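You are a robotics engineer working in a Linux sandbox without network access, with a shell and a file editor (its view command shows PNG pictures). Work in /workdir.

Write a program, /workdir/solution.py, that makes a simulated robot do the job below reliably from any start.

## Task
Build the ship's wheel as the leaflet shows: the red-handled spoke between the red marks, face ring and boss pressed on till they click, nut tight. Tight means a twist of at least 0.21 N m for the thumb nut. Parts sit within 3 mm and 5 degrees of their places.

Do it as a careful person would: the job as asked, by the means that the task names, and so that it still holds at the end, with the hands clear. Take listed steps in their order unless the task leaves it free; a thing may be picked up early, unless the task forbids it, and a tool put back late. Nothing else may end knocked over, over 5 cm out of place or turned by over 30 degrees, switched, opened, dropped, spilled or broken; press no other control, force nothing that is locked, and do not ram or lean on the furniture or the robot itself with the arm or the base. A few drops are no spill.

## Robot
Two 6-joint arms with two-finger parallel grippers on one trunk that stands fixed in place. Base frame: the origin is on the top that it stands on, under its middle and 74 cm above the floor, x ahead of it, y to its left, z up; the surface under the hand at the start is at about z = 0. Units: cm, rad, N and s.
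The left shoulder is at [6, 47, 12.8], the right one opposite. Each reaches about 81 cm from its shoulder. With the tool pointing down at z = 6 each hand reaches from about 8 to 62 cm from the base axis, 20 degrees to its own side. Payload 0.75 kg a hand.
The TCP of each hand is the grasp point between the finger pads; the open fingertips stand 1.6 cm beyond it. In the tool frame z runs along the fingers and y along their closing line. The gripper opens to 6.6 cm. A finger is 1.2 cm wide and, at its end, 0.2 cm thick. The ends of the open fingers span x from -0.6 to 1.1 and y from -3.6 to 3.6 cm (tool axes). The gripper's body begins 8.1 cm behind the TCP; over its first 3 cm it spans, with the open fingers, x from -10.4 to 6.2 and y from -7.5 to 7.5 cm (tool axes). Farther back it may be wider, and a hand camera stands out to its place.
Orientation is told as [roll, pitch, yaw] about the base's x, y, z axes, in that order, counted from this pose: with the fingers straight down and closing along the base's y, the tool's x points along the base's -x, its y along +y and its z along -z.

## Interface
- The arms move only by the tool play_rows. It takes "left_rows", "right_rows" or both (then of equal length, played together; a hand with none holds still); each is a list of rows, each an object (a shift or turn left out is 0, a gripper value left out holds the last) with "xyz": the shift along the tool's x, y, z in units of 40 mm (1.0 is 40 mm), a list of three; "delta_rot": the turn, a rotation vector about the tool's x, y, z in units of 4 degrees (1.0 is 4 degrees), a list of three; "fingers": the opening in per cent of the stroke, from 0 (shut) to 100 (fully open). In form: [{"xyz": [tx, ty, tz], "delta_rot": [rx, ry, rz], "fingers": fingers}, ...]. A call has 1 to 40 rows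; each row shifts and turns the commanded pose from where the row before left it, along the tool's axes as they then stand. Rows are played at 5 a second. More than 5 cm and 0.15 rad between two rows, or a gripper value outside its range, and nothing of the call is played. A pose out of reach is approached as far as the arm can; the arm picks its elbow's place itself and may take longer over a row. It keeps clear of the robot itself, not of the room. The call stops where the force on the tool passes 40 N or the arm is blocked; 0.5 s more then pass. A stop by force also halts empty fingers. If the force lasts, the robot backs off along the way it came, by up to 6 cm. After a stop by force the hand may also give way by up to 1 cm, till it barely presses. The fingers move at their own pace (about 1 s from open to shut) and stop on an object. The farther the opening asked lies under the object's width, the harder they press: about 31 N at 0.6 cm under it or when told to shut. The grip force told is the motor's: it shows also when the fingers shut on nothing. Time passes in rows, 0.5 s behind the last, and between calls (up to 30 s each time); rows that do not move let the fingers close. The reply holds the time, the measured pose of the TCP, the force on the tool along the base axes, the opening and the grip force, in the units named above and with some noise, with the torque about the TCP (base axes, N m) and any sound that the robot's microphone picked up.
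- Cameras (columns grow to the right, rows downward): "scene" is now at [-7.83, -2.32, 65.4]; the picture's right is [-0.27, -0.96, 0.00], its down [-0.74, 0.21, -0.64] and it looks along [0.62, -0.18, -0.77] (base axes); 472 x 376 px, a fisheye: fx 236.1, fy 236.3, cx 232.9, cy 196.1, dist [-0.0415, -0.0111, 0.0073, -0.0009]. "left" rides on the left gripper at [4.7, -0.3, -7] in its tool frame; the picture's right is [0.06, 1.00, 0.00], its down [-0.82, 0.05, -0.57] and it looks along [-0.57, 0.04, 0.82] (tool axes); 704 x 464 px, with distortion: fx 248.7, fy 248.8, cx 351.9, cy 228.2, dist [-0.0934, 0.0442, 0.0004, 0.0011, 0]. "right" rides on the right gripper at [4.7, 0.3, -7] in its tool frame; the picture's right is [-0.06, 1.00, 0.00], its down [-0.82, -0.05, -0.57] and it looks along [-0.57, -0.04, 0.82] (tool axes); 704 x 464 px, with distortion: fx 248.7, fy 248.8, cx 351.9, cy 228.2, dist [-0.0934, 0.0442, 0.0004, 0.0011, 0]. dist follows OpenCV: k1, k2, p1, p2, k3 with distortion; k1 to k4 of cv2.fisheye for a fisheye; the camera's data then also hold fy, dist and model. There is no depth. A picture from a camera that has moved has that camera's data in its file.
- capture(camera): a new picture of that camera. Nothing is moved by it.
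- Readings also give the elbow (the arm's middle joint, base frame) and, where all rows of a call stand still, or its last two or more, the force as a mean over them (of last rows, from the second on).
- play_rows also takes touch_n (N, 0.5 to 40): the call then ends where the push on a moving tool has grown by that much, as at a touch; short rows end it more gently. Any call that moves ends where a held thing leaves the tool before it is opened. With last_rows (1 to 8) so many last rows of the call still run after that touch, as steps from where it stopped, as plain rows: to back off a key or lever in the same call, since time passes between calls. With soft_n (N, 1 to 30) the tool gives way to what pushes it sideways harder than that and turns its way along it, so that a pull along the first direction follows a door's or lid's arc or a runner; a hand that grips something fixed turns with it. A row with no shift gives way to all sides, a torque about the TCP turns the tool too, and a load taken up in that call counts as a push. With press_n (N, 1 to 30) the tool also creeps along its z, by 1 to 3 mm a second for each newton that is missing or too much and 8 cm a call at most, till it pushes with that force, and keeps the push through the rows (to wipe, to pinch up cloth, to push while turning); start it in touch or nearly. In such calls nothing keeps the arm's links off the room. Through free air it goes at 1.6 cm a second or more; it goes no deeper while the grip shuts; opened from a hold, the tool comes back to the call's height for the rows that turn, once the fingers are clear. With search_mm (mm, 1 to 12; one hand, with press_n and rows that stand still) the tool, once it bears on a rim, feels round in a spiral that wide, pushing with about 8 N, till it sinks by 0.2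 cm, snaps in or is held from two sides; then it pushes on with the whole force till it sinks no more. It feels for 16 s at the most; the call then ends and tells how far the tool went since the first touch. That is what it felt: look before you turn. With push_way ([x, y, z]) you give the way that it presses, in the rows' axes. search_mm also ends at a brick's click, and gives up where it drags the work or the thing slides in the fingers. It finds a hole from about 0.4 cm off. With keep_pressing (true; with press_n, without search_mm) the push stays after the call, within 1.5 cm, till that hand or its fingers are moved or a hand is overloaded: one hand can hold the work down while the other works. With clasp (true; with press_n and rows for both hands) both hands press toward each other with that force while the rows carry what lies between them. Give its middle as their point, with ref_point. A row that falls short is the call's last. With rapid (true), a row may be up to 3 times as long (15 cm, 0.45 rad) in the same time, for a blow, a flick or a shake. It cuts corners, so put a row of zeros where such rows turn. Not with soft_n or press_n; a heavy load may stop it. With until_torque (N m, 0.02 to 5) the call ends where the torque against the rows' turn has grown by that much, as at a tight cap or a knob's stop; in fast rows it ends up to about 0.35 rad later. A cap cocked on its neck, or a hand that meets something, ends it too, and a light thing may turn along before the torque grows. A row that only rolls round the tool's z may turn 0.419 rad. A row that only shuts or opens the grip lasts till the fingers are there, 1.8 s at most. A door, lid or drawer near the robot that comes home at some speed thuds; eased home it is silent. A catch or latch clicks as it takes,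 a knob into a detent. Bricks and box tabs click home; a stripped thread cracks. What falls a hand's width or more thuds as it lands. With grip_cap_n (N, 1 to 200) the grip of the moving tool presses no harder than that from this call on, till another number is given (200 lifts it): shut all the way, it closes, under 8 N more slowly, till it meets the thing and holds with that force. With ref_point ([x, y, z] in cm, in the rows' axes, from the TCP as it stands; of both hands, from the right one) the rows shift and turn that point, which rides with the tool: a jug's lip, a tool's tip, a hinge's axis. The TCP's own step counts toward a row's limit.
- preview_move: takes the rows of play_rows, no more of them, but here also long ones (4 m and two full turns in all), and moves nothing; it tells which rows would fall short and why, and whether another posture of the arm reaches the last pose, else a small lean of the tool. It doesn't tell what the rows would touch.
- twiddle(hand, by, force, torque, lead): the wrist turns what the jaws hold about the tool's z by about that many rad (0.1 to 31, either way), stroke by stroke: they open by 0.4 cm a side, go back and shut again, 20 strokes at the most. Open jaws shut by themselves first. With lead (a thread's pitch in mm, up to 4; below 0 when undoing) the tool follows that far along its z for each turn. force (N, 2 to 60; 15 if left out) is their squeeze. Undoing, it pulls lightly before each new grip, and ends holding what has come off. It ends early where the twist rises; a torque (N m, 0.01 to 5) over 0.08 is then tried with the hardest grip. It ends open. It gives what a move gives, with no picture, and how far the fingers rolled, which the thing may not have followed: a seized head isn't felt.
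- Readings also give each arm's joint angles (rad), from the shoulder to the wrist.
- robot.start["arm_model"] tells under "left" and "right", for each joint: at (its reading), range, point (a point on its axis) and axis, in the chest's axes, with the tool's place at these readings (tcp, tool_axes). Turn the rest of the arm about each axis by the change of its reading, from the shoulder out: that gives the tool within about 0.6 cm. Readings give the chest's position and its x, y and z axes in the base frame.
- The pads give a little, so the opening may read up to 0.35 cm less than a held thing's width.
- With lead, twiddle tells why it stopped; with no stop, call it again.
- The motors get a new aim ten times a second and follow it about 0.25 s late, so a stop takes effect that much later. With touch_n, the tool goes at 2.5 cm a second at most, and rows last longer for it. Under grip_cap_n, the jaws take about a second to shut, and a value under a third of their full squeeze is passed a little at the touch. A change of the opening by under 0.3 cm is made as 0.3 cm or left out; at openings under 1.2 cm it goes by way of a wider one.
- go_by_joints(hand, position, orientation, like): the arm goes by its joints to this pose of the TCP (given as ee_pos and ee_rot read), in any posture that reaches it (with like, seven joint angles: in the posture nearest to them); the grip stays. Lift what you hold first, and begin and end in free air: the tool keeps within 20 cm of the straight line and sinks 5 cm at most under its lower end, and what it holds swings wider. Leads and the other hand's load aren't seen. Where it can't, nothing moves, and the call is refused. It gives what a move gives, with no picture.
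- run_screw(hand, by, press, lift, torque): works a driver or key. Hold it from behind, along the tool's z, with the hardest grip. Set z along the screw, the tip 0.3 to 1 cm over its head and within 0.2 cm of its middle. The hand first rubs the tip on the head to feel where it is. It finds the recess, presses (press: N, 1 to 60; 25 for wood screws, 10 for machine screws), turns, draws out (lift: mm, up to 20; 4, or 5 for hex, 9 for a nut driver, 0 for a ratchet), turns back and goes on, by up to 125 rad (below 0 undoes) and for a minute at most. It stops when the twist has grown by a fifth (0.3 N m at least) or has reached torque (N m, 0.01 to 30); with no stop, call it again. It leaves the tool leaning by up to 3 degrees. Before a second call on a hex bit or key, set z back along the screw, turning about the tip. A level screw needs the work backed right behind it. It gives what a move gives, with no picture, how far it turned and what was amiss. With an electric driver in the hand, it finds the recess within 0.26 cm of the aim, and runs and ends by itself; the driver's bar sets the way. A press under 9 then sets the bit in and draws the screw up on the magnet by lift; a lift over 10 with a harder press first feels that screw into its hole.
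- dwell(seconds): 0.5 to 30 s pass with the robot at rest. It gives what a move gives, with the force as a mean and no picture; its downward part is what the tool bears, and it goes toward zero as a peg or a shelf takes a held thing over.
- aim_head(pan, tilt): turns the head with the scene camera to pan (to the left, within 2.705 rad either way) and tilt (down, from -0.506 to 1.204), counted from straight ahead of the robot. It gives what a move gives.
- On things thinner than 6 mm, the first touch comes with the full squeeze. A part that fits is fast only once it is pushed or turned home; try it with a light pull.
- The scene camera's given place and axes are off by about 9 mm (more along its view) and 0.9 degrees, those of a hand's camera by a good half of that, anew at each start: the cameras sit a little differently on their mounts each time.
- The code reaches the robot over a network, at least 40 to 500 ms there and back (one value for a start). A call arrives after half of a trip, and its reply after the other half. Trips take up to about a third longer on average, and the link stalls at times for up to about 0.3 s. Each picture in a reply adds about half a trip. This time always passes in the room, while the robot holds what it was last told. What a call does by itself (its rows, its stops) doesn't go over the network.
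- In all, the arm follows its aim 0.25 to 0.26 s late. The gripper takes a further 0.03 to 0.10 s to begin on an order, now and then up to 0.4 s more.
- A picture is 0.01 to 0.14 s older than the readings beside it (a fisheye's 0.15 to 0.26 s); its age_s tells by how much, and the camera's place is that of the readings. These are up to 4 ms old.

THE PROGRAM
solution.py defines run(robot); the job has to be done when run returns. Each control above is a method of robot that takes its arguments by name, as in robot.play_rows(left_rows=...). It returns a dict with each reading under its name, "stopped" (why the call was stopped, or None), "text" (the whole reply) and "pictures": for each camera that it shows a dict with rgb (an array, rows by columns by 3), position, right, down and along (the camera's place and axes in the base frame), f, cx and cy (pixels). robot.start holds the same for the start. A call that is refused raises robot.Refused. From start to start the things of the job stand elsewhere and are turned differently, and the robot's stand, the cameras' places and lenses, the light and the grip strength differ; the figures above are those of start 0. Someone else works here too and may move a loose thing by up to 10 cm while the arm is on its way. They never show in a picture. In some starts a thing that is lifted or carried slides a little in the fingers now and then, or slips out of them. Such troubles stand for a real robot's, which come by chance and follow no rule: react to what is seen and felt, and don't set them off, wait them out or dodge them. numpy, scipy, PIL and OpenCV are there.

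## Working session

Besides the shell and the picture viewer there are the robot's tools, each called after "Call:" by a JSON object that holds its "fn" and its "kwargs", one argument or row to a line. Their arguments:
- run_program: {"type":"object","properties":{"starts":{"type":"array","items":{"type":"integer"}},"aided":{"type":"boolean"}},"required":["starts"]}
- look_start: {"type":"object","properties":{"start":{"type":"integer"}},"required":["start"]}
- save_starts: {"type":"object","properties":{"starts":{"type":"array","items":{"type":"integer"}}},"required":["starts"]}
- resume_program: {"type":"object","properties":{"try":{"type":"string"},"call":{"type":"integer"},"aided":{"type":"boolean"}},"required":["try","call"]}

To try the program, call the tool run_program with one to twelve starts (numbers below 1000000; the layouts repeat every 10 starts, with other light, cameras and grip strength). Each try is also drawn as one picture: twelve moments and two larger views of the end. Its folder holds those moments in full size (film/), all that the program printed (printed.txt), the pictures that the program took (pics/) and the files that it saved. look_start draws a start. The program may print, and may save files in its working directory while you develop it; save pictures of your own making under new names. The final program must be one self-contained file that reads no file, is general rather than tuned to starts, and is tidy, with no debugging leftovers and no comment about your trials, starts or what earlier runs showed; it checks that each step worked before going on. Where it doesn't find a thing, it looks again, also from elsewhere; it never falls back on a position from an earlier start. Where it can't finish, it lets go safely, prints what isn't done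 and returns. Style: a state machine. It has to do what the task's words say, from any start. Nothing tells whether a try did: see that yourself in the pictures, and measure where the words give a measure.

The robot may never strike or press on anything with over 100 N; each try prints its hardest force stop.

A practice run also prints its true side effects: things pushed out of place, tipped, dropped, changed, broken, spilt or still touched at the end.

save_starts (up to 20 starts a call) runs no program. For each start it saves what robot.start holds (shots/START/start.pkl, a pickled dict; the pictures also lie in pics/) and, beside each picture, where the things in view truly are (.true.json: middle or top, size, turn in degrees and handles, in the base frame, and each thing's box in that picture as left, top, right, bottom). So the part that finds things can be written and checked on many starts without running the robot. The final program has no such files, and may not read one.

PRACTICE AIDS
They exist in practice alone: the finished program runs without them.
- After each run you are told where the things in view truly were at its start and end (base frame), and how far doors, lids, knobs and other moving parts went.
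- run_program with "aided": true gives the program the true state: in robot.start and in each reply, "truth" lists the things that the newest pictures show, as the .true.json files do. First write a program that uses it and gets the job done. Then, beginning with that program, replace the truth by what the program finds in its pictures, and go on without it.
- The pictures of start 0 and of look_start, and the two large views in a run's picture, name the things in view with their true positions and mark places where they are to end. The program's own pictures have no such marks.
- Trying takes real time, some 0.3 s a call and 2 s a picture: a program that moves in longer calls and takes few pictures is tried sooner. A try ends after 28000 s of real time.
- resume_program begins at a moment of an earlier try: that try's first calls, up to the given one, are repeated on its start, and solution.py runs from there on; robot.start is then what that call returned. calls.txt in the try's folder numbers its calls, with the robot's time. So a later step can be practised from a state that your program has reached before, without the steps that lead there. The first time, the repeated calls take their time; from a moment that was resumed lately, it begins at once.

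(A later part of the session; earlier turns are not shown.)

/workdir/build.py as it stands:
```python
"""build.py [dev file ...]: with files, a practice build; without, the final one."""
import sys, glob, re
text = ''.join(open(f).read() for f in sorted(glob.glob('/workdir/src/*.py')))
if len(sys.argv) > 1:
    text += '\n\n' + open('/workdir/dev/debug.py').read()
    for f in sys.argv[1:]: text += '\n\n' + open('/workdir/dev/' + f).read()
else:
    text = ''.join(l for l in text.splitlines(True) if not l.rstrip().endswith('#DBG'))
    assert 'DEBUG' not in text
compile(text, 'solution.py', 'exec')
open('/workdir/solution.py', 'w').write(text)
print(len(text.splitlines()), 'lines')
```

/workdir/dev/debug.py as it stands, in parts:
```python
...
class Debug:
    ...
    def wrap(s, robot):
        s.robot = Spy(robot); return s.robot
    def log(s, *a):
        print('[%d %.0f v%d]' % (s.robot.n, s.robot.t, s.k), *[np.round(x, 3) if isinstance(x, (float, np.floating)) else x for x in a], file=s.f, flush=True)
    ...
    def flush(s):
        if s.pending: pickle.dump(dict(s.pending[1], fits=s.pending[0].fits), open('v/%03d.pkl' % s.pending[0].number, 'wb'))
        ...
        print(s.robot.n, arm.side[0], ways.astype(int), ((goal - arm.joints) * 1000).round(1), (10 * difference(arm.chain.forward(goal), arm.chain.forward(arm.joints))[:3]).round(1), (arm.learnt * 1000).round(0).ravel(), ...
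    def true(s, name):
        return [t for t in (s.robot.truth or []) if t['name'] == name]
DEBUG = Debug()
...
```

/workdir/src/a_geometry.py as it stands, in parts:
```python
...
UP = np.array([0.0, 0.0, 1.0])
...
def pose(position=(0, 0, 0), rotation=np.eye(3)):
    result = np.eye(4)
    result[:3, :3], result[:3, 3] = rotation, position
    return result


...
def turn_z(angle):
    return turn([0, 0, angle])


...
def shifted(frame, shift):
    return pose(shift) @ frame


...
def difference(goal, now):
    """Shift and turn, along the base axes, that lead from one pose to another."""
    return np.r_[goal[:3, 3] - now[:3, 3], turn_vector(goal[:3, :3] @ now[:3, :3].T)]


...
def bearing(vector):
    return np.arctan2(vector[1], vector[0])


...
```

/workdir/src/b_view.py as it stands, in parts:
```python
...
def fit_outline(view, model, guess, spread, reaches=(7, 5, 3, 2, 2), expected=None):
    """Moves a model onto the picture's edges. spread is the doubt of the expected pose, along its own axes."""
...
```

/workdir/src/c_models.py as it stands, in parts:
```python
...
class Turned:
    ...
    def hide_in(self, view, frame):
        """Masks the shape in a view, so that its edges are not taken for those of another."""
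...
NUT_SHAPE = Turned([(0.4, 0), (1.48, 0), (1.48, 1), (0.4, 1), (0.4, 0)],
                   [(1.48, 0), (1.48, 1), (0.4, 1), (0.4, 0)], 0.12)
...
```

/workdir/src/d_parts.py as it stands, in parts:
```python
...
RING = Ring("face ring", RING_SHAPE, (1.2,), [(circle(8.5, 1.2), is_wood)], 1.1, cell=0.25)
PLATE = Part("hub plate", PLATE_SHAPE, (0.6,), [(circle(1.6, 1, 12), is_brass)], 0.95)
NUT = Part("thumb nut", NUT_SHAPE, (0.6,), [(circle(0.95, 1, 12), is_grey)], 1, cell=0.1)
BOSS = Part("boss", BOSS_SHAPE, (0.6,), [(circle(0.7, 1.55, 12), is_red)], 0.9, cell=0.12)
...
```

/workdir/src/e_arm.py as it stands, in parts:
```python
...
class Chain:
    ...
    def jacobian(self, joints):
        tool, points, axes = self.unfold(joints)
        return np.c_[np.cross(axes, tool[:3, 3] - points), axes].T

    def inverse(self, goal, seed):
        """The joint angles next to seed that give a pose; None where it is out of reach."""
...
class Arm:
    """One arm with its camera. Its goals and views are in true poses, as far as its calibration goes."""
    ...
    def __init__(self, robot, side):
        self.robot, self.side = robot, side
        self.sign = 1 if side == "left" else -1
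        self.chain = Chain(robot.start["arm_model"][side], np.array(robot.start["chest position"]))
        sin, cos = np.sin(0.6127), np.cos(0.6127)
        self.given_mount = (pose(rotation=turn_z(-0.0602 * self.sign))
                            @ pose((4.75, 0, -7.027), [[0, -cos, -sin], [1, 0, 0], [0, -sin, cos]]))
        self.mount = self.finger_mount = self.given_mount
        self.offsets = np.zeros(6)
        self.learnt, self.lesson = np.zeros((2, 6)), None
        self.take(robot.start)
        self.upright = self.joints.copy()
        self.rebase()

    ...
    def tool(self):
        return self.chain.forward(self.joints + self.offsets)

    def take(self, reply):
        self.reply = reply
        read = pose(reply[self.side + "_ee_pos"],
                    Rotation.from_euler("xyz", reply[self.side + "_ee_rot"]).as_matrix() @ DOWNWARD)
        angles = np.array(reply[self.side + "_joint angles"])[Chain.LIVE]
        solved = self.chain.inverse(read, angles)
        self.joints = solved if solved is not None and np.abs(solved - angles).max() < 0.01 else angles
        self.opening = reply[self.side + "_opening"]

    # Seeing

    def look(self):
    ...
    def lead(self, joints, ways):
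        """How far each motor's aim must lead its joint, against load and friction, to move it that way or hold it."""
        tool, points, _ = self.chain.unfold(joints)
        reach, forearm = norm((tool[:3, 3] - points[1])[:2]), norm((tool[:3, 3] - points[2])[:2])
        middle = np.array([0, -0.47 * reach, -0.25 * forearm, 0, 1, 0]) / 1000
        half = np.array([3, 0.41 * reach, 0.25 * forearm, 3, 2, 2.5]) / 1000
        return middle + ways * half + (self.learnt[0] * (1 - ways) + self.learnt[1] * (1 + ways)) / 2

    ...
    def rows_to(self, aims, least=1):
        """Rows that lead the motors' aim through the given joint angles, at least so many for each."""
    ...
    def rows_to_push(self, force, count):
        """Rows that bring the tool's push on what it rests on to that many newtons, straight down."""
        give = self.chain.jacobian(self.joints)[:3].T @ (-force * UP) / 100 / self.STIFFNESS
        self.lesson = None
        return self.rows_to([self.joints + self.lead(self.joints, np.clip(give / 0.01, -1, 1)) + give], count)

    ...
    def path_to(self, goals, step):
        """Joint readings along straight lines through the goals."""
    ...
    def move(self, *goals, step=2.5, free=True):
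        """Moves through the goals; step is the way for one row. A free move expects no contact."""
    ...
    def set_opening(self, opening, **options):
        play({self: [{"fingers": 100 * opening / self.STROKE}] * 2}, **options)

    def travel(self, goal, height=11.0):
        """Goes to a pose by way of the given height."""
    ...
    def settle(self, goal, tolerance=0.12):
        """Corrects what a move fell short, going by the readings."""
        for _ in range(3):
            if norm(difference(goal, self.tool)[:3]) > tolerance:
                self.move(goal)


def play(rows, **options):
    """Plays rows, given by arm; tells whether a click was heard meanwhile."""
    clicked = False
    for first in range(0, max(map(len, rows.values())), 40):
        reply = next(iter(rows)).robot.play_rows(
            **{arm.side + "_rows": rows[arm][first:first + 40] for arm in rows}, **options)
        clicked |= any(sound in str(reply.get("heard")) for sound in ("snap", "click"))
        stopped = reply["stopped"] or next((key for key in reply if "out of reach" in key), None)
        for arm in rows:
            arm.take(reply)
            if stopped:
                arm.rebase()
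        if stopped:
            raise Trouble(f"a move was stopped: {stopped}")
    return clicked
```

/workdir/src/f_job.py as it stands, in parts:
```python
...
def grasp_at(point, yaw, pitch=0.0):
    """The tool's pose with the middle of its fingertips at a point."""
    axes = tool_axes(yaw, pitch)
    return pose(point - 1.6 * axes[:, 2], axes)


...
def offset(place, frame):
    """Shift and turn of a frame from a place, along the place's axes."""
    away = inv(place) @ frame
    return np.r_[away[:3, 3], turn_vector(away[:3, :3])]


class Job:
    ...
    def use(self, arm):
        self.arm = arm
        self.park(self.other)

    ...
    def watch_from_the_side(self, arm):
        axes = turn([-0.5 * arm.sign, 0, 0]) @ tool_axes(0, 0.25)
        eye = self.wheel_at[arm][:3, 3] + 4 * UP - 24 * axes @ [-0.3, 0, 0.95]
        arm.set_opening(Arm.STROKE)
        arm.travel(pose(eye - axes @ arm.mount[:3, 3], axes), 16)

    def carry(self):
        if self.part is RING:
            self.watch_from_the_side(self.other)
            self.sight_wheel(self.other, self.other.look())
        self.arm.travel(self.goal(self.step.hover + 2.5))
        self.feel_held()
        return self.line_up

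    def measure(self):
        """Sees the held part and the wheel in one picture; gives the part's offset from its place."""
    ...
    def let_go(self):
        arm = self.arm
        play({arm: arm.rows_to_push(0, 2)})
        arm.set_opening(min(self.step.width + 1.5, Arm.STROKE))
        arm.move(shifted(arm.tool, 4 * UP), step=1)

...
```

View /workdir/runs/012_start13/film.png

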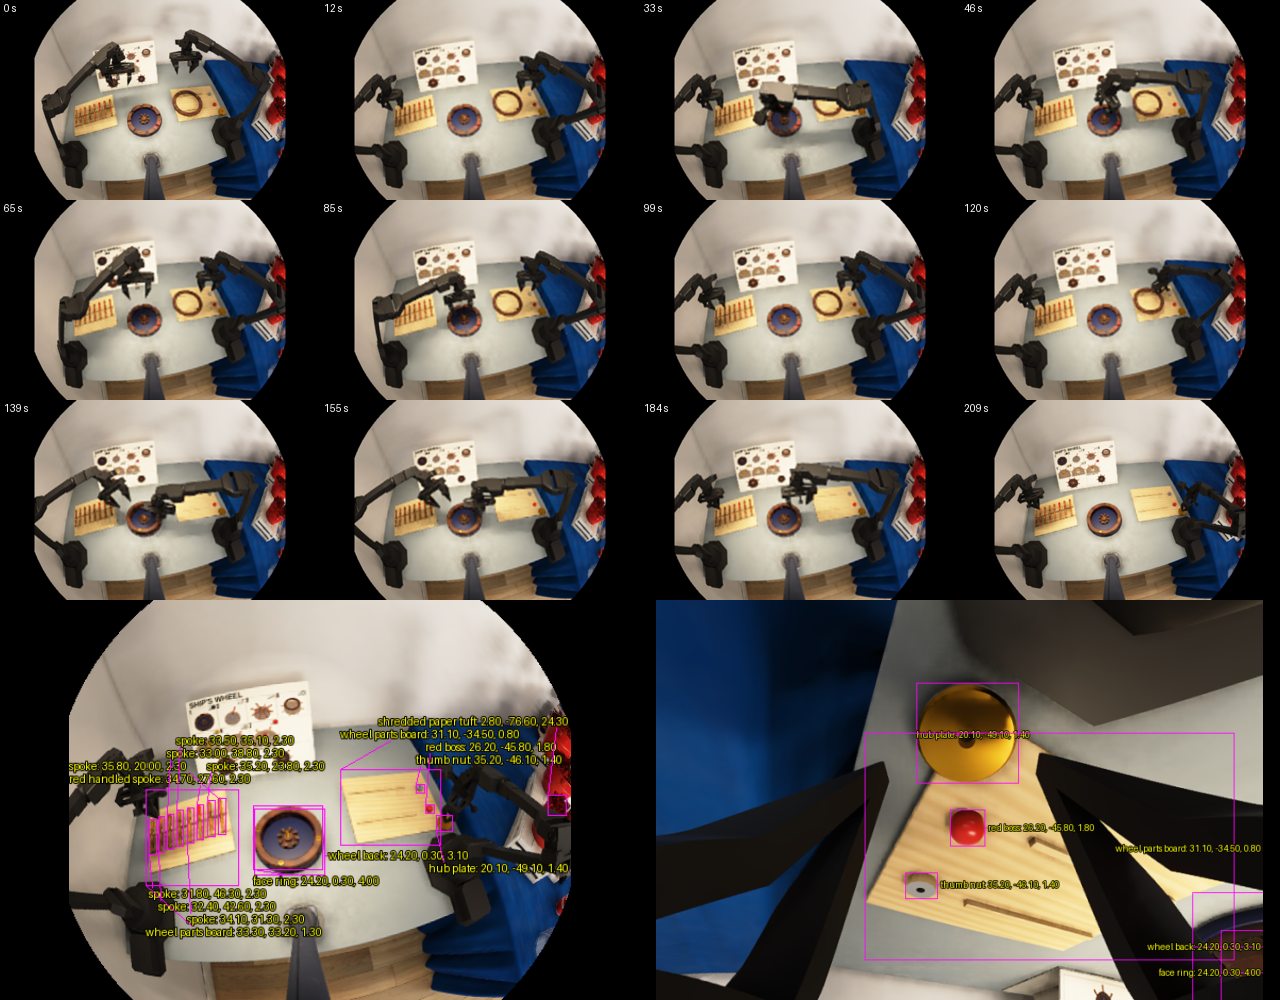

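```bash
cd /workdir; python3 - <<'E'
p='src/e_arm.py'; s=open(p).read()
s=s.replace('''        self.learnt, self.lesson = np.zeros((2, 6)), None
''','''        self.learnt, self.lesson, self.heard = np.zeros((2, 6)), None, ""
''')
s=s.replace('''        self.opening = reply[self.side + "_opening"]
''','''        self.opening = reply[self.side + "_opening"]
        self.heard += str(reply.get("heard") or "")
''')
s=s.replace('''        clicked |= any(sound in str(reply.get("heard")) for sound in ("snap", "click"))
''','')
s=s.replace('''    clicked = False
    for first''','''    for first''').replace('''    return clicked
''','').replace('; tells whether a click was heard meanwhile."""','."""')
s=s.replace('''            arm.take(reply)
            if stopped:
''','''            arm.take(reply)
            if DEBUG: DEBUG.spring(arm, stopped)  #DBG
            if stopped:
''')
open(p,'w').write(s)
p='dev/debug.py'; s=open(p).read()
s=s.replace('''    def true(s''','''    def spring(s, arm, stopped):
        if not hasattr(s, 'sp'): s.sp = open('spring.txt', 'w')
        a = arm.chain.inverse(arm.aim, arm.joints)
        if a is None or stopped: return
        tau = arm.chain.jacobian(arm.joints).T @ np.r_[np.array(arm.reply[arm.side + '_ft_force']) / 100, arm.reply[arm.side + '_moment']]
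        print(s.robot.n, arm.sign, int(arm.aim_known), *np.round(np.r_[a - arm.joints, arm.lead(arm.joints, np.zeros(6)), tau, arm.joints], 5), file=s.sp, flush=True)
    def true(s''')
open(p,'w').write(s)
E
cat > dev/x6.py <<'E'
class X(Job):
    def clicked(self):
        return "snap" in self.left.heard + self.right.heard or "click" in self.left.heard + self.right.heard
    def plan_grasp(self):
        arm = self.arm
        if self.part is PLATE:
            for d, yaw, pitch in ((14, 0, 0), (15, 0, 0), (16, 0, 0), (17, 0, 0), (18, 0, 0), (14, 0, -.25), (14, 0, .25), (14, 0, -.45), (14, 0, .45), (16, 1.57, 0), (18, 1.57, 0), (20, 1.57, 0), (20, 2.8, 0), (22, 2.8, 0)):
                goal = grasp_at(np.array([6 + d, -47, 1.0]), yaw, pitch)
                aim = arm.aim
                try:
                    rows = arm.rows_to(arm.path_to([shifted(goal, 9 * UP), goal], 4.5)[1:])
                    arm.aim = aim
                    r = self.robot.preview_move(right_rows=rows[:40])
                    DEBUG.log('PREVIEW', d, yaw, pitch, len(rows), norm(carry(goal, Arm.BODY)[:, :2] - [6, -47], axis=1).min(), r['text'][:300], [k for k in r if k != 'text'])
                except Trouble as e: DEBUG.log('PREVIEW', d, yaw, pitch, e)
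                arm.aim = aim
        return super().plan_grasp()
    def press_ring(self):
        self.left.heard = self.right.heard = ''
        self.let_go()
        arms = (self.arm, self.other)
        for arm in arms:
            arm.set_opening(0)
            goal = grasp_at(self.wheel_at[arm][:3, 3] + [0, 8.5 * arm.sign, 4.7], 0)
            arm.travel(shifted(goal, UP))
            arm.settle(shifted(goal, UP))
            arm.move(shifted(goal, -0.1 * UP), step=0.5, free=False)
        for force in (8, 14, 20, 25):
            play({arm: arm.rows_to_push(force, 5) + [{}] * 3 for arm in arms})
            DEBUG.log("press", force, self.clicked(), [(arm.tool[:3, 3], arm.reply[arm.side + "_ft_force"]) for arm in arms])
            if self.clicked(): break
        play({arm: arm.rows_to_push(0, 5) for arm in arms})
        for arm in arms: arm.move(shifted(arm.tool, 4 * UP), step=1)
        self.use(self.arm)
        self.watch_from_the_side(self.arm)
        return self.check
    def lower(self):
        arm = self.arm
        rest = {RING: 0.25, NUT: 0.7, BOSS: 0.3}.get(self.part, 0)
        arm.move(self.goal(rest - 0.2), step=0.35, free=False)
        miss = self.measure()
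        if miss[2] > rest + 0.25:
            play({arm: arm.rows_to_push(4, 4) + arm.rows_to_push(4, 2)})
            self.measure()
        return {RING: self.press_ring, NUT: self.screw_nut, BOSS: self.press_boss}.get(self.part, self.release)
    def nut_height(self, height):
        arm = self.arm
        view = arm.look()
        nut = self.wheel_at[arm] @ shifted(self.place, height * UP)
        keep = view.hidden.copy()
        NUT_SHAPE.hide_in(view, nut)
        self.sight_wheel(arm, view)
        view.hidden = keep
        fit = fit_outline(view, NUT_SHAPE, self.wheel_at[arm] @ shifted(self.place, height * UP), (0.03, 0.03, 1, 0.005, 0.005, 0.001))
        off = offset(self.wheel_at[arm] @ self.place, fit.pose)
        DEBUG.log('nut', fit.quality, DEBUG.mm(off), DEBUG.brief(NUT), DEBUG.brief(self.wheel))
        return off[2]
    def screw_nut(self):
        arm = self.arm
        play({arm: arm.rows_to_push(0, 2)})
        height = 0.7
        def roll(by, per):
            n = int(abs(by) / per)
            arm.aim = arm.aim @ pose(rotation=turn_z(by))
            return [{"delta_rot": [0, 0, np.degrees(by / n) / 4]}] * n
        for stroke in range(14):
            arm.set_opening(4.4)
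            height = self.nut_height(height)
            middle = self.wheel_at[arm][:3, 3]
            away = bearing(middle - arm.shoulder)
            goal = grasp_at(middle + (4.3 + height + 0.25) * UP, away + 2.0)
            arm.move(goal); arm.settle(goal)
            arm.set_opening(0)
            DEBUG.log('gripped', arm.opening, arm.joints[5], DEBUG.mm(difference(goal, arm.tool)))
            play({arm: arm.rows_to_push(3, 3)})
            before = arm.joints[5]
            try:
                play({arm: roll(4.0, 0.15)}, until_torque=0.12)
                DEBUG.log('stroke', arm.joints[5] - before, arm.tool[:3, 3], arm.reply['right_ft_force'], arm.reply['right_moment'])
                play({arm: arm.rows_to_push(0, 2)})
            except Trouble as e:
                DEBUG.log('stroke stopped', e, arm.joints[5] - before, arm.tool[:3, 3], arm.reply['right_ft_force'], arm.reply['right_moment'])
                arm.look(); DEBUG.log(DEBUG.brief(NUT), DEBUG.brief(self.wheel))
                play({arm: arm.rows_to_push(8, 3)})
                for k in range(14):
                    play({arm: roll(0.05, 0.024) + [{}] * 3})
                    arm.look()
                    DEBUG.log('creep', arm.joints[5] - before, arm.opening, arm.reply['right_ft_force'], arm.reply['right_moment'], DEBUG.brief(NUT), DEBUG.brief(self.wheel))
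                    if abs(arm.reply['right_moment'][2]) > 0.42: break
                play({arm: arm.rows_to_push(0, 2)})
                break
        arm.set_opening(4.4)
        self.nut_height(height)
        self.let_go()
        return self.check
    def press_boss(self):
        arm = self.arm
        self.left.heard = self.right.heard = ''
        for force in (4, 8, 14, 20, 25):
            play({arm: arm.rows_to_push(force, 5) + [{}] * 3})
            DEBUG.log("press", force, self.clicked(), arm.tool[:3, 3], arm.reply[arm.side + "_ft_force"])
            try: self.measure()
            except Trouble as e: DEBUG.log(e)
            if self.clicked(): break
        return self.release
    def sight_wheel(self, arm, view):
        try: super().sight_wheel(arm, view)
        except Trouble as e: DEBUG.log('IGNORED', e)
def run(robot):
    job = X(DEBUG.wrap(robot)); job.steps = job.steps[8:]
    try: job.run()
    finally: DEBUG.flush()
E
python3 build.py x6.py
```

```text
1454 lines
```

Call:
{"fn": "run_program", "kwargs": {
  "starts": [1,19],
  "aided": true
}}

```text
start 1: the program ran to its end; ended at 722 s after 322 calls; force stops 0; side effects: none; picture: runs/013_start1/film.png
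truly, at the start (base frame, cm): wheel back middle [24.8, 1.0, 3.1], turned 76.0 degrees; red handled spoke middle [37.0, 30.9, 2.3], turned -91.0 degrees; spoke middle [37.0, 27.1, 2.3], turned -91.0 degrees; spoke middle [36.9, 23.3, 2.3], turned -91.0 degrees; spoke middle [37.4, 49.9, 2.3], turned -91.0 degrees; spoke middle [37.3, 46.1, 2.3], turned -91.0 degrees; spoke middle [37.3, 42.3, 2.3], turned -91.0 degrees; spoke middle [37.2, 38.5, 2.3], turned -91.0 degrees; spoke middle [37.1, 34.7, 2.3], turned -91.0 degrees; hub plate middle [31.7, -29.7, 1.4], turned -92.0 degrees; face ring middle [31.7, -29.7, 2.2], turned -92.0 degrees; thumb nut middle [35.6, -46.4, 1.4], turned 76.0 degrees; red boss middle [28.2, -45.6, 1.8], turned -32.0 degrees; leaflet middle [58.9, -8.4, 13.3], turned -86.0 degrees; wheel parts board middle [31.6, -33.7, 0.8], turned -92.0 degrees; wheel parts board middle [36.6, 36.7, 1.3], turned -91.0 degrees
truly, at the end (base frame, cm): wheel back middle [24.7, 0.5, 3.1], turned 76.0 degrees; red handled spoke middle [37.0, 30.9, 2.3], turned -91.0 degrees; spoke middle [37.0, 27.1, 2.3], turned -91.0 degrees; spoke middle [36.9, 23.3, 2.3], turned -91.0 degrees; spoke middle [37.4, 49.9, 2.3], turned -91.0 degrees; spoke middle [37.3, 46.1, 2.3], turned -91.0 degrees; spoke middle [37.3, 42.3, 2.3], turned -91.0 degrees; spoke middle [37.2, 38.5, 2.3], turned -91.0 degrees; spoke middle [37.1, 34.7, 2.3], turned -91.0 degrees; hub plate middle [24.6, 0.4, 3.9], turned -75.0 degrees; face ring middle [24.7, 0.5, 4.0], turned -104.0 degrees; thumb nut middle [24.7, 0.5, 4.8], turned 17.0 degrees; red boss middle [24.7, 0.5, 6.3], turned -28.0 degrees; wheel parts board middle [31.6, -33.7, 0.8], turned -92.0 degrees; wheel parts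 board middle [36.6, 36.7, 1.3], turned -91.0 degrees; leaflet middle [58.9, -8.4, 13.3], turned -86.0 degrees
truly, parts that move: left small pail handle turns from 0 (shut) to 266 (open) degrees: -0 at the start, -0 to -0 on the way, -0 at the end
The wheel is built.

start 19: the program crashed; ended at 228 s after 121 calls; force stops 0; side effects: none; picture: runs/013_start19/film.png
truly, at the start (base frame, cm): wheel back middle [25.5, 0.2, 3.1], turned 33.0 degrees; red handled spoke middle [29.8, 32.6, 2.3], turned -102.0 degrees; spoke middle [29.0, 28.8, 2.3], turned -102.0 degrees; spoke middle [28.2, 25.1, 2.3], turned -102.0 degrees; spoke middle [33.7, 51.1, 2.3], turned -102.0 degrees; spoke middle [32.9, 47.4, 2.3], turned -102.0 degrees; spoke middle [32.2, 43.7, 2.3], turned -102.0 degrees; spoke middle [31.4, 40.0, 2.3], turned -102.0 degrees; spoke middle [30.6, 36.3, 2.3], turned -102.0 degrees; hub plate middle [29.2, -32.1, 1.4], turned -89.0 degrees; face ring middle [28.7, -33.0, 2.2], turned -3.0 degrees; thumb nut middle [34.0, -47.6, 1.4], turned -89.0 degrees; red boss middle [25.0, -47.7, 1.8], turned -89.0 degrees; leaflet middle [59.9, 7.2, 13.3], turned -87.0 degrees; wheel parts board middle [29.3, -36.1, 0.8], turned -89.0 degrees; wheel parts board middle [30.4, 38.3, 1.3], turned -102.0 degrees
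truly, at the end (base frame, cm): wheel back middle [25.5, 0.2, 3.1], turned 33.0 degrees; red handled spoke middle [29.8, 32.6, 2.3], turned -102.0 degrees; spoke middle [29.0, 28.8, 2.3], turned -102.0 degrees; spoke middle [28.2, 25.1, 2.3], turned -102.0 degrees; spoke middle [33.7, 51.1, 2.3], turned -102.0 degrees; spoke middle [32.9, 47.4, 2.3], turned -102.0 degrees; spoke middle [32.2, 43.7, 2.3], turned -102.0 degrees; spoke middle [31.4, 40.0, 2.3], turned -102.0 degrees; spoke middle [30.6, 36.3, 2.3], turned -102.0 degrees; hub plate middle [29.2, -32.1, 1.4], turned -89.0 degrees; face ring middle [25.5, 0.2, 4.0], turned -57.0 degrees; thumb nut middle [34.0, -47.6, 1.4], turned -89.0 degrees; red boss middle [25.0, -47.7, 1.8], turned -89.0 degrees; wheel parts board middle [29.3, -36.1, 0.8], turned -89.0 degrees; wheel parts board middle [30.4, 38.3, 1.3], turned -102.0 degrees; leaflet middle [59.9, 7.2, 13.3], turned -87.0 degrees
Traceback (most recent call last):
  File "solution.py", line 1453, in run
    try: job.run()
         ~~~~~~~^^
  File "solution.py", line 989, in run
    state = state()
  File "solution.py", line 1127, in approach
    self.sight_lying(arm.look())
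    ~~~~~~~~~~~~~~~~^^^^^^^^^^^^
  File "solution.py", line 1116, in sight_lying
    raise Trouble(f"the {self.part.name} is not where it was")
<run_path>.Trouble: the hub plate is not where it was
```

```bash
cd /workdir; grep -A300 "press_ring" runs/013_start1/log.txt | grep -v "\] wheel\|held\|>> preview" | cut -c1-480
```

```text
[84 187 v36] == press_ring face ring 4 right
[98 218 v36]    >> play_rows {'heard': 'snap'}
[98 218 v36] press 8 True [(array([25.249, -7.134,  6.153]), [-2.6, -3.5, 10.6]), (array([23.755,  8.991,  6.17 ]), [-1.1, 2.5, 10.2])]
[106 240 v36] == check face ring 4 right
[107 240 v37] CHECK face ring 0.817 [ 0.  -0.   0.1 -0.   0.  -0. ] T[0.0, 0.0, 4.0] -104/0
[107 240 v37] == find_part hub plate 3 right
[110 246 v38] found [(0.72, [32.6, -29.4, 0.8])]
[110 246 v38] == plan_grasp hub plate 3 right
[111 246 v38] PREVIEW 14 0 0 11 7.8 right hand would fall short: row 11 (row 11: the arm would meet the robot's body; short by 2.0 cm and 0.0 rad; no clear posture reaches the last pose from here; it does with the tool turned by [-0.175, 0.192, 0.0] rad about the base axes) ['stopped', 'right hand would fall short', 'truth', 'pictures']
[112 246 v38] PREVIEW 15 0 0 11 8.8 every row is in reach ['stopped', 'every row is in reach', 'truth', 'pictures']
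[113 246 v38] PREVIEW 16 0 0 11 9.8 every row is in reach ['stopped', 'every row is in reach', 'truth', 'pictures']
[114 246 v38] PREVIEW 17 0 0 10 10.8 every row is in reach ['stopped', 'every row is in reach', 'truth', 'pictures']
[115 246 v38] PREVIEW 18 0 0 10 11.8 every row is in reach ['stopped', 'every row is in reach', 'truth', 'pictures']
[116 246 v38] PREVIEW 14 0 -0.25 12 5.618 right hand would fall short: row 10, 11, 12 (row 10: the arm would meet the robot's body; short by 1.5 cm and 0.0 rad; no clear posture reaches the last pose from here; it does with the tool turned by [0.017, 0.524, 0.0] rad about the base axes) ['stopped', 'right hand would fall short', 'truth', 'pictures']
[117 246 v38] PREVIEW 14 0 0.25 10 10.368 every row is in reach ['stopped', 'every row is in reach', 'truth', 'pictures']
[117 246 v38] PREVIEW 14 0 -0.45 the right hand can't reach [ 19. -47.   2.]
[118 246 v38] PREVIEW 14 0 0.45 9 12.593 every row is in reach ['stopped', 'every row is in reach', 'truth', 'pictures']
[119 246 v38] PREVIEW 16 1.57 0 21 9.01 right hand would fall short: row 19, 20, 21 (row 19: the arm would meet the robot's body; short by 2.0 cm and 0.0 rad; no clear posture reaches the last pose from here; it does with the tool turned by [-0.349, 0.384, 0.017] rad about the base axes) ['stopped', 'right hand would fall short', 'truth', 'pictures']
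[120 246 v38] PREVIEW 18 1.57 0 21 10.916 right hand would fall short: row 21 (row 21: the arm would meet the robot's body; short by 1.3 cm and 0.0 rad; no clear posture reaches the last pose from here; it does with the tool turned by [-0.262, 0.017, 0.017] rad about the base axes) ['stopped', 'right hand would fall short', 'truth', 'pictures']
[121 246 v38] PREVIEW 20 1.57 0 21 12.851 every row is in reach ['stopped', 'every row is in reach', 'truth', 'pictures']
[122 246 v38] PREVIEW 20 2.8 0 31 10.779 every row is in reach ['stopped', 'every row is in reach', 'truth', 'pictures']
[123 246 v38] PREVIEW 22 2.8 0 31 12.689 every row is in reach ['stopped', 'every row is in reach', 'truth', 'pictures']
[123 246 v38] == approach hub plate 3 right
[126 271 v39] lying 0.864 294 [ 32.627 -29.293   0.922] [0.3 0.7 0.9 0.2 0.4 0. ]
[126 271 v39] == grip hub plate 3 right
[129 278 v39] gripped 5.35 [ 0.4  0.6 -0.   0.1 -0.  -0.1]
[130 281 v39] == carry hub plate 3 right
[132 288 v39] == line_up hub plate 3 right
[133 288 v40]   off [ 0.6 -2.  52.7 -0.6  0.6 -0.1] T[0.1, -0.2, 9.1] -74/1
[135 291 v41]   off [ 0.6  0.4 32.3 -0.  -0.   0.1] T[0.0, 0.1, 7.1] -74/0
[137 294 v42]   off [ 0.2  0.4 32.6 -0.  -0.   0.1] T[0.0, 0.1, 7.1] -74/0
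[137 294 v42] == lower hub plate 3 right
[139 298 v43]   off [-0.5 -0.4 -0.4 -0.1 -0.1 -0.7] T[-0.1, -0.1, 3.9] -75/0
[139 298 v43] == release hub plate 3 right
[142 304 v43] == check hub plate 3 right
[143 304 v44] CHECK hub plate 0.671 [-0.1 -0.2  0.1 -0.9  0.3 -0. ] T[-0.1, -0.1, 3.9] -75/0
[143 304 v44] == find_part thumb nut 2 right
[147 314 v45] found []
[149 318 v46] found [(0.87, [36.8, -46.0, 0.4])]
[149 318 v46] == plan_grasp thumb nut 2 right
[149 318 v46] == approach thumb nut 2 right
[152 328 v47] lying 0.845 142 [ 36.74  -45.989   0.798] [-0.5  0.   3.9  0.3 -0.3  0. ]
[154 330 v48] lying 0.845 142 [ 36.738 -45.96    0.792] [-0.   0.3 -0.1  0.3 -0.2 -0. ]
[154 330 v48] == grip thumb nut 2 right
[157 337 v48] gripped 2.8 [-0.4 -0.2 -0.6  0.1  0.   0.1]
[158 340 v48] == carry thumb nut 2 right
[160 349 v48] == line_up thumb nut 2 right
[161 349 v49]   off [-2.   1.1 44.1 -0.4  0.9  0.7] T[-0.4, -0.1, 9.3] 92/0
[163 352 v50]   off [-0.4  0.9 20.5 -0.2 -0.1  0.3] T[-0.2, 0.0, 6.9] 91/1
[165 355 v51]   off [-1.4 -1.1 19.  -0.6  0.4 -0.1] T[-0.2, -0.2, 6.8] 91/0
[167 358 v52]   off [ 0.4  2.1 24.6  0.3 -0.1  0.4] T[-0.1, 0.1, 7.3] 91/1
[169 360 v53]   off [ 0.5  0.4 21.6  0.1 -0.4 -0.1] T[-0.1, -0.1, 7.0] 91/1
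[169 360 v53] == lower thumb nut 2 right
[171 364 v54]   off [ 0.8  0.5  6.9 -0.2  0.6 -0.1] T[0.0, 0.0, 5.6] 91/0
[171 364 v54] == screw_nut thumb nut 2 right
[174 368 v55] nut 0.829 [ 0.5  0.3  7.5 -0.1  0.1  0. ] T[0.0, 0.0, 5.6] 91/0 T[24.7, 1.0, 3.1] 77/0
[179 382 v55] gripped 2.89 -1.937 [-0.5 -0.2 -1.3 -0.   0.1  0. ]
[181 390 v55] stroke 3.987 [25.364  1.257  7.037] [1.0, 2.0, 5.2] [0.03, -0.07, 0.02]
[184 392 v56] nut 0.893 [ 0.6  0.2  6.3 -0.   0.1 -0. ] T[0.0, 0.0, 5.5] -138/0 T[24.7, 0.9, 3.1] 77/0
[186 404 v56] gripped 2.82 -1.938 [-0.4 -0.4 -0.7 -0.1  0.2 -0.1]
[188 411 v56] stroke 3.992 [25.282  1.256  6.879] [-1.8, -5.0, 1.3] [0.05, -0.02, 0.04]
[191 414 v57] nut 0.914 [ 0.6  0.2  5.6 -0.   0.1  0. ] T[0.0, 0.0, 5.5] -5/0 T[24.7, 0.9, 3.1] 77/0
[194 427 v57] gripped 2.87 -1.941 [-0.7 -0.6  0.1 -0.1 -0.  -0.1]
[196 434 v57] stroke 3.983 [25.326  1.246  6.72 ] [-0.7, -2.7, 1.7] [-0.08, -0.08, 0.02]
[199 438 v58] nut 0.836 [0.6 0.1 4.7 0.  0.1 0. ] T[0.0, 0.0, 5.4] 127/0 T[24.7, 0.9, 3.1] 77/0
[201 449 v58] gripped 2.87 -1.943 [-0.2  0.  -0.2  0.  -0.1 -0.3]
[203 456 v58] stroke 3.983 [25.337  1.146  6.696] [-1.2, -3.1, 3.6] [-0.03, -0.07, 0.03]
[206 459 v59] nut 0.814 [ 0.6  0.2  4.2 -0.   0.1  0. ] T[0.0, 0.0, 5.3] -100/0 T[24.7, 0.8, 3.1] 77/0
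[210 474 v59] gripped 2.81 -1.942 [ 0.1 -0.  -0.7 -0.  -0.  -0.3]
[212 482 v59] stroke 3.986 [25.338  1.075  6.673] [0.5, 1.0, 4.6] [0.13, -0.17, 0.06]
[215 485 v60] nut 0.757 [ 0.5  0.1  3.4 -0.   0.1  0. ] T[0.0, 0.0, 5.2] 31/0 T[24.7, 0.7, 3.1] 77/0
[220 502 v60] gripped 2.88 -1.938 [-0.5 -0.6 -0.2 -0.4  0.1  0. ]
[222 509 v60] stroke 3.983 [25.297  1.104  6.557] [-1.7, -3.3, 0.4] [0.12, -0.14, 0.07]
[225 512 v61] nut 0.7 [ 0.5  0.1  2.8  0.   0.1 -0. ] T[0.0, 0.0, 5.1] 162/0 T[24.7, 0.7, 3.1] 77/0
[227 524 v61] gripped 2.83 -1.937 [ 0.3 -0.5 -1.3 -0.1  0.1 -0.1]
[229 532 v61] stroke 3.985 [25.345  0.994  6.596] [-0.5, -2.1, 3.3] [-0.02, -0.08, 0.07]
[232 534 v62] nut 0.814 [0.6 0.  1.5 0.  0.1 0. ] T[0.0, 0.0, 5.1] -63/0 T[24.7, 0.7, 3.1] 76/0
[235 547 v62] gripped 2.88 -1.939 [-0.4 -0.1 -0.6 -0.1  0.2 -0.1]
[237 555 v62] stroke 3.983 [25.276  1.003  6.413] [1.0, 3.2, 4.1] [-0.17, -0.04, 0.07]
[240 557 v63] nut 0.793 [0.5 0.  0.8 0.  0.1 0. ] T[0.0, 0.0, 5.0] 69/0 T[24.7, 0.6, 3.1] 76/0
[242 568 v63] gripped 2.85 -1.937 [-0.3 -0.1 -0.5 -0.1 -0.   0.1]
[244 576 v63] stroke 3.981 [25.289  0.893  6.262] [0.0, 4.0, 6.8] [-0.16, 0.04, 0.08]
[247 579 v64] nut 0.814 [ 0.5 -0.1  0.2  0.   0.1  0. ] T[0.0, 0.0, 4.9] -157/0 T[24.7, 0.5, 3.1] 76/0
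[249 590 v64] gripped 2.83 -1.943 [-1.  -0.3 -0.1 -0.1  0.1 -0.3]
[251 597 v64]    >> play_rows {'stopped': 'stopped in row 22 (right hand): the torque grew by the amount asked; the commanded pose is now the measured one', 'stopped in row 22 (right hand)': 'the torque grew by the amount asked; the commanded pose is now the measured one'}
[251 597 v64] stroke stopped a move was stopped: stopped in row 22 (right hand): the torque grew by the amount asked; the commanded pose is now the measured one 3.013 [25.211  0.863  6.23 ] [-1.0, -0.3, 0.1] [-0.04, -0.07, -0.25]
[252 597 v65] T[0.0, 0.0, 4.9] 26/0 T[24.7, 0.5, 3.1] 76/0
[255 601 v66] creep 3.024 2.8 [2.4, 5.3, 16.9] [-0.07, 0.15, 0.22] T[0.0, 0.0, 4.9] 25/0 T[24.7, 0.5, 3.1] 76/0
[257 603 v67] creep 3.072 2.81 [3.1, 4.3, 16.7] [-0.08, 0.14, 0.27] T[0.0, 0.0, 4.8] 23/0 T[24.7, 0.5, 3.1] 76/0
[259 606 v68] creep 3.115 2.81 [1.5, 2.8, 15.9] [-0.07, 0.07, 0.25] T[0.0, 0.0, 4.8] 22/0 T[24.7, 0.5, 3.1] 76/0
[261 608 v69] creep 3.164 2.81 [2.1, 3.9, 16.0] [-0.08, 0.13, 0.32] T[0.0, 0.0, 4.8] 20/0 T[24.7, 0.5, 3.1] 76/0
[263 611 v70] creep 3.211 2.82 [0.7, 1.7, 14.3] [0.03, 0.06, 0.41] T[0.0, 0.0, 4.8] 18/0 T[24.7, 0.5, 3.1] 76/0
[265 613 v71] creep 3.262 2.84 [1.0, 0.5, 13.1] [0.09, 0.01, 0.38] T[0.0, 0.0, 4.8] 18/0 T[24.7, 0.5, 3.1] 76/0
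[267 616 v72] creep 3.313 2.85 [-0.1, 0.2, 12.4] [0.09, 0.02, 0.35] T[0.0, 0.0, 4.8] 17/0 T[24.7, 0.5, 3.1] 76/0
[269 618 v73] creep 3.362 2.86 [-1.3, 0.6, 13.3] [0.08, -0.03, 0.3] T[0.0, 0.0, 4.8] 17/0 T[24.7, 0.5, 3.1] 76/0
[271 620 v74] creep 3.433 2.83 [0.5, 6.6, 13.3] [-0.07, -0.02, 0.1] T[0.0, 0.0, 4.8] 17/0 T[24.7, 0.5, 3.1] 76/0
[273 623 v75] creep 3.479 2.8 [-1.2, 5.5, 12.6] [-0.04, -0.02, 0.08] T[0.0, 0.0, 4.8] 17/0 T[24.7, 0.5, 3.1] 76/0
[275 625 v76] creep 3.522 2.77 [-1.4, -0.2, 9.4] [0.35, -0.06, 0.16] T[0.0, 0.0, 4.8] 17/0 T[24.7, 0.5, 3.1] 76/0
[277 628 v77] creep 3.565 2.76 [-2.3, -0.1, 7.4] [0.28, -0.12, 0.23] T[0.0, 0.0, 4.8] 17/0 T[24.7, 0.5, 3.1] 76/0
[279 630 v78] creep 3.621 2.76 [-0.7, 4.1, 11.7] [0.2, 0.09, 0.23] T[0.0, 0.0, 4.8] 17/0 T[24.7, 0.5, 3.1] 76/0
[281 632 v79] creep 3.683 2.72 [-1.5, 3.9, 10.4] [0.09, -0.19, 0.05] T[0.0, 0.0, 4.8] 17/0 T[24.7, 0.5, 3.1] 76/0
[284 636 v80] nut 0.791 [ 0.4 -0.  -0.4  0.   0.1 -0. ] T[0.0, 0.0, 4.8] 17/0 T[24.7, 0.5, 3.1] 76/0
[287 642 v80] == check thumb nut 2 right
[288 642 v81] CHECK thumb nut 0.794 [ 0.5 -0.3 -0.9 -0.3 -0.2  0. ] T[0.0, 0.0, 4.8] 17/0
[288 642 v81] == find_part boss 1 right
[293 654 v82] found [(1.0, [29.3, -45.5, 0.3])]
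[293 654 v82] == plan_grasp boss 1 right
[293 654 v82] == approach boss 1 right
[296 669 v83] lying 1.0 64 [ 29.332 -45.276   0.793] [ 0.1  2.4  5.1  0.2 -0.  -0. ]
[298 672 v84] lying 1.0 64 [ 29.318 -45.268   0.778] [-0.1  0.1 -0.1  0.2  0.  -0. ]
[298 672 v84] == grip boss 1 right
[302 681 v84] gripped 2.46 [ 0.2  0.1 -0.6  0.   0.2  0.5]
[303 684 v84] == carry boss 1 right
[305 692 v84] == line_up boss 1 right
[306 692 v85]   off [-1.4 -0.2 38.  -0.1  0.1 -0.3] T[-0.1, -0.1, 10.0] -29/1
[308 695 v86]   off [-0.3 -1.5 11.7 -0.1  0.4 -0.1] T[0.0, -0.2, 7.3] -28/1
[310 698 v87]   off [ 0.6  0.6 15.   0.3 -0.3 -0.3] T[0.0, 0.0, 7.6] -28/0
[312 701 v88]   off [-0.5 -0.3 13.7  0.1  0.  -0.1] T[-0.1, -0.1, 7.5] -28/0
[312 701 v88] == lower boss 1 right
[314 704 v89]   off [ 0.2  0.3  2.6  0.2  0.2 -0.1] T[0.0, 0.0, 6.4] -28/0
[314 704 v89] == press_boss boss 1 right
[315 707 v89]    >> play_rows {'heard': 'snap'}
[315 707 v89] press 4 True [25.239  0.846  7.13 ] [-3.3, -8.4, 6.2]
[316 707 v90]   off [ 0.1 -0.2  1.6  0.1  0.3 -0.1] T[0.0, 0.0, 6.3] -28/0
[316 707 v90] == release boss 1 right
[319 713 v90] == check boss 1 right
[320 713 v91] CHECK boss 1.0 [ 0.2  0.1  0.7 -0.4 -0.1 -0. ] T[0.0, 0.0, 6.3] -28/0
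[320 713 v91] == find_part  0 right
[320 713 v91] == finish  0 right
```

```bash
cd /workdir; grep -A300 "press_ring" runs/013_start19/log.txt | grep -v "PREVIEW\|>> preview" | cut -c1-300; python3 dev/show.py 013_19 $(ls runs/013_start19/v/*.jpg | tail -2 | sed 's/.*\///; s/.jpg//') -s 1 -c 2
```

```text
[77 154 v30] == press_ring face ring 4 right
[93 183 v30]    >> play_rows {'heard': 'snap'}
[93 183 v30] press 8 True [(array([24.973, -8.306,  6.164]), [2.2, 5.2, 16.9]), (array([26.192,  8.803,  6.197]), [-0.9, 2.4, 9.1])]
[101 202 v30] == check face ring 4 right
[102 202 v31] wheel 0.775 865 [ 0.2 -0.   0.1 -0.   0.2 -0.3]
[102 202 v31] CHECK face ring 0.772 [ 0.1 -0.   0.1 -0.1  0.1 -0. ] T[0.0, 0.0, 4.0] -57/0
[102 202 v31] == find_part hub plate 3 right
[105 208 v32] found [(0.6, [28.8, -32.0, -0.3]), (0.59, [28.8, -32.0, -0.3])]
[105 208 v32] == plan_grasp hub plate 3 right
[118 208 v32] == approach hub plate 3 right
[121 228 v33] lying 0.451 297 [ 29.152 -31.672   0.205] [ 3.5  2.8  4.8 -2.2  0.3 -0. ]
```

View /workdir/tmp/m.png

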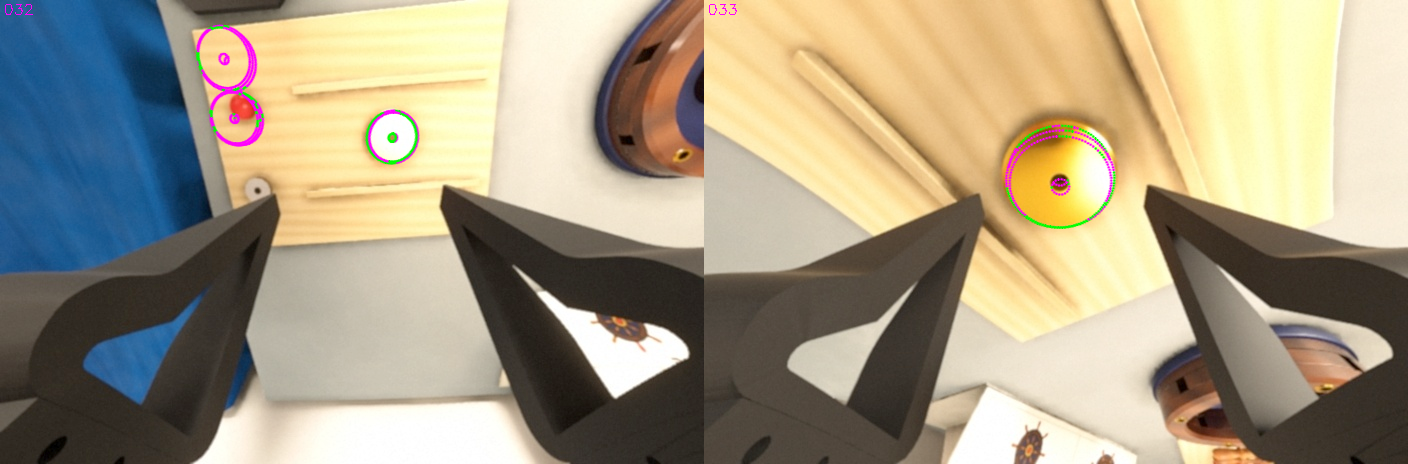

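```bash
cd /workdir; python3 - <<'E'
import numpy as np
np.set_printoptions(precision=4,suppress=True,linewidth=200)
for run in ('013_start1','013_start19'):
  D=np.loadtxt(f'runs/{run}/spring.txt')
  for sg in (-1,1):
    d=D[(D[:,1]==sg)&(D[:,2]==1)]
    e=d[:,3:9]; l=d[:,9:15]; t=d[:,15:21]
    for j in range(6):
        A=np.c_[e[:,j]-l[:,j],np.ones(len(d))]; c=np.linalg.lstsq(A,t[:,j],rcond=None)[0]
        print(run,sg,j,len(d),'K',c.round(2),'res',(t[:,j]-A@c).std().round(3),'range',(e[:,j]-l[:,j]).min().round(4),(e[:,j]-l[:,j]).max().round(4), 'tau',t[:,j].min().round(2),t[:,j].max().round(2))
E
grep -h "right_rows" runs/0*/mycalls.txt | awk '{print $NF}' | sort -n | tail -3; for r in runs/0*; do echo $r $(grep -h "play_rows" $r/mycalls.txt 2>/dev/null | grep -v "{.*{" | awk '$NF>20{print int($NF+.5)}' | sort -n | uniq -c | tr '\n' ';'); done
```

```text
013_start1 -1 0 170 K [0.52 0.04] res 0.276 range -0.0087 0.0072 tau -0.6 0.86
013_start1 -1 1 170 K [-98.47   0.24] res 0.929 range -0.014 0.0343 tau -5.34 4.31
013_start1 -1 2 170 K [-89.72   0.1 ] res 1.207 range -0.0136 0.0186 tau -3.97 4.1
013_start1 -1 3 170 K [-10.13   0.  ] res 0.117 range -0.0064 0.0044 tau -0.28 0.32
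013_start1 -1 4 170 K [-35.03  -0.1 ] res 0.62 range -0.0096 0.0087 tau -1.63 1.83
013_start1 -1 5 170 K [-1.24  0.01] res 0.027 range -0.0195 0.0191 tau -0.08 0.07
013_start1 1 0 24 K [-30.49  -0.02] res 0.218 range -0.0068 0.0045 tau -0.5 0.59
013_start1 1 1 24 K [-116.67    0.14] res 0.948 range -0.0093 0.0279 tau -4.36 1.64
013_start1 1 2 24 K [-148.53   -0.31] res 1.094 range -0.0107 0.0134 tau -2.45 2.31
013_start1 1 3 24 K [-12.53   0.03] res 0.123 range -0.0048 0.0035 tau -0.19 0.31
013_start1 1 4 24 K [-38.5   -0.17] res 0.701 range -0.0115 0.0081 tau -1.61 1.28
013_start1 1 5 24 K [ 0.95 -0.01] res 0.023 range -0.0101 0.0064 tau -0.06 0.03
013_start19 -1 0 51 K [0.31 0.03] res 0.197 range -0.0047 0.0041 tau -0.4 0.49
013_start19 -1 1 51 K [-113.38    0.14] res 1.004 range -0.0101 0.034 tau -7.51 1.84
013_start19 -1 2 51 K [-167.03   -0.06] res 1.348 range -0.0092 0.0144 tau -6.28 2.71
013_start19 -1 3 51 K [-22.06   0.01] res 0.113 range -0.0068 0.0061 tau -0.35 0.23
013_start19 -1 4 51 K [-29.    -0.19] res 0.734 range -0.0128 0.0081 tau -2.17 1.41
013_start19 -1 5 51 K [-2.07 -0.  ] res 0.025 range -0.0076 0.0102 tau -0.07 0.06
013_start19 1 0 24 K [ 1.59 -0.17] res 0.253 range -0.0041 0.0077 tau -0.87 0.29
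013_start19 1 1 24 K [-104.56    0.43] res 0.651 range -0.0082 0.0332 tau -3.99 1.78
013_start19 1 2 24 K [-74.36  -0.15] res 0.967 range -0.0169 0.0143 tau -2.47 1.99
013_start19 1 3 24 K [ 0.14 -0.04] res 0.116 range -0.0042 0.0052 tau -0.23 0.25
013_start19 1 4 24 K [ 6.63 -0.11] res 0.538 range -0.01 0.0085 tau -1.5 1.33
013_start19 1 5 24 K [ 0.   -0.01] res 0.027 range -0.0064 0.0118 tau -0.05 0.05
33.7
33.8
33.8
runs/002_start1
runs/003_start0
runs/004_start0
runs/005_start10
runs/005_start8
runs/006_start10
runs/007_start10
runs/008_start10 1 32; 53 33; 2 34;
runs/009_start10 7 33; 2 34;
runs/010_start10 6 24; 7 25; 8 26;
runs/011_start1 1 25; 7 26; 10 33; 1 34;
runs/011_start13 11 26; 7 33;
runs/012_start1 1 25; 17 26; 3 32; 18 33; 3 34;
runs/012_start13 1 25; 12 26; 1 32; 8 33; 2 34;
runs/013_start1 3 25; 12 26; 7 32; 79 33; 8 34;
runs/013_start19 7 25; 10 26; 1 32; 9 33;
```

```bash
cd /workdir; grep -h "CHECK\|held\|lying" runs/008_start10/log.txt | awk '{print $4,$5,$6,$7}' | tr '\n' ';' | cut -c1-2500; echo; grep -h "sighting" runs/01[123]*/log.txt | awk '{print $5,$6,$7}' | tr '\n' ';'
```

```text
held 0.83 176 [;high held 0.714 168;low held 0.78 168;low held 0.737 167;low held 0.784 167;seat held 0.778 167;CHECK 0 0.816 0.769;held 0.858 176 [;high held 0.802 167;low held 0.879 165;seat held 0.764 165;CHECK 1 0.801 0.777;held 0.8 175 [;high held 0.727 165;low held 0.725 167;seat held 0.705 166;CHECK 2 0.841 0.808;held 0.823 175 [;high held 0.695 174;low held 0.768 168;low held 0.774 168;seat held 0.687 166;CHECK 3 0.874 0.83;held 0.841 176 [;high held 0.72 168;low held 0.804 168;seat held 0.691 165;CHECK 4 0.86 0.922;held 0.857 133 [;high held 0.659 129;low held 0.811 132;low held 0.818 132;seat held 0.818 132;CHECK 5 0.902 0.688;held 0.827 133 [;high held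 0.647 139;low held 0.631 141;low held 0.674 141;low held 0.645 141;low held 0.688 141;seat held 0.676 136;CHECK 6 0.839 0.828;held 0.793 135 [-0.;high held 0.794 131;low held 0.866 134;low held 0.857 133;seat held 0.789 133;CHECK 7 0.814 0.783;

right 0.887 0.002;right 0.891 0.017;right 0.909 0.037;right 0.88 0.037;right 0.935 0.041;left 0.86 0.0;left 0.866 0.046;left 0.887 0.075;left 0.891 0.089;left 0.898 0.087;right 0.829 0.0;right 0.85 0.035;right 0.863 0.046;right 0.853 0.064;right 0.908 0.067;left 0.887 0.001;left 0.903 0.013;left 0.914 0.019;left 0.879 0.046;left 0.92 0.048;right 0.885 0.002;right 0.898 0.016;right 0.912 0.027;right 0.906 0.035;right 0.929 0.039;left 0.869 0.0;left 0.869 0.037;left 0.886 0.065;left 0.885 0.071;left 0.896 0.076;right 0.843 0.0;right 0.86 0.036;right 0.866 0.042;right 0.847 0.069;right 0.909 0.075;left 0.869 0.001;left 0.917 0.017;left 0.911 0.019;left 0.877 0.036;left 0.922 0.039;right 0.854 0.002;right 0.877 0.027;right 0.904 0.036;right 0.904 0.048;right 0.92 0.051;left 0.869 0.0;left 0.896 0.054;left 0.883 0.073;left 0.893 0.075;left 0.894 0.078;right 0.839 0.001;right 0.87 0.034;right 0.852 0.045;right 0.868 0.075;right 0.882 0.087;left 0.875 0.001;left 0.861 0.026;left 0.876 0.037;left 0.877 0.058;left 0.875 0.063;
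```

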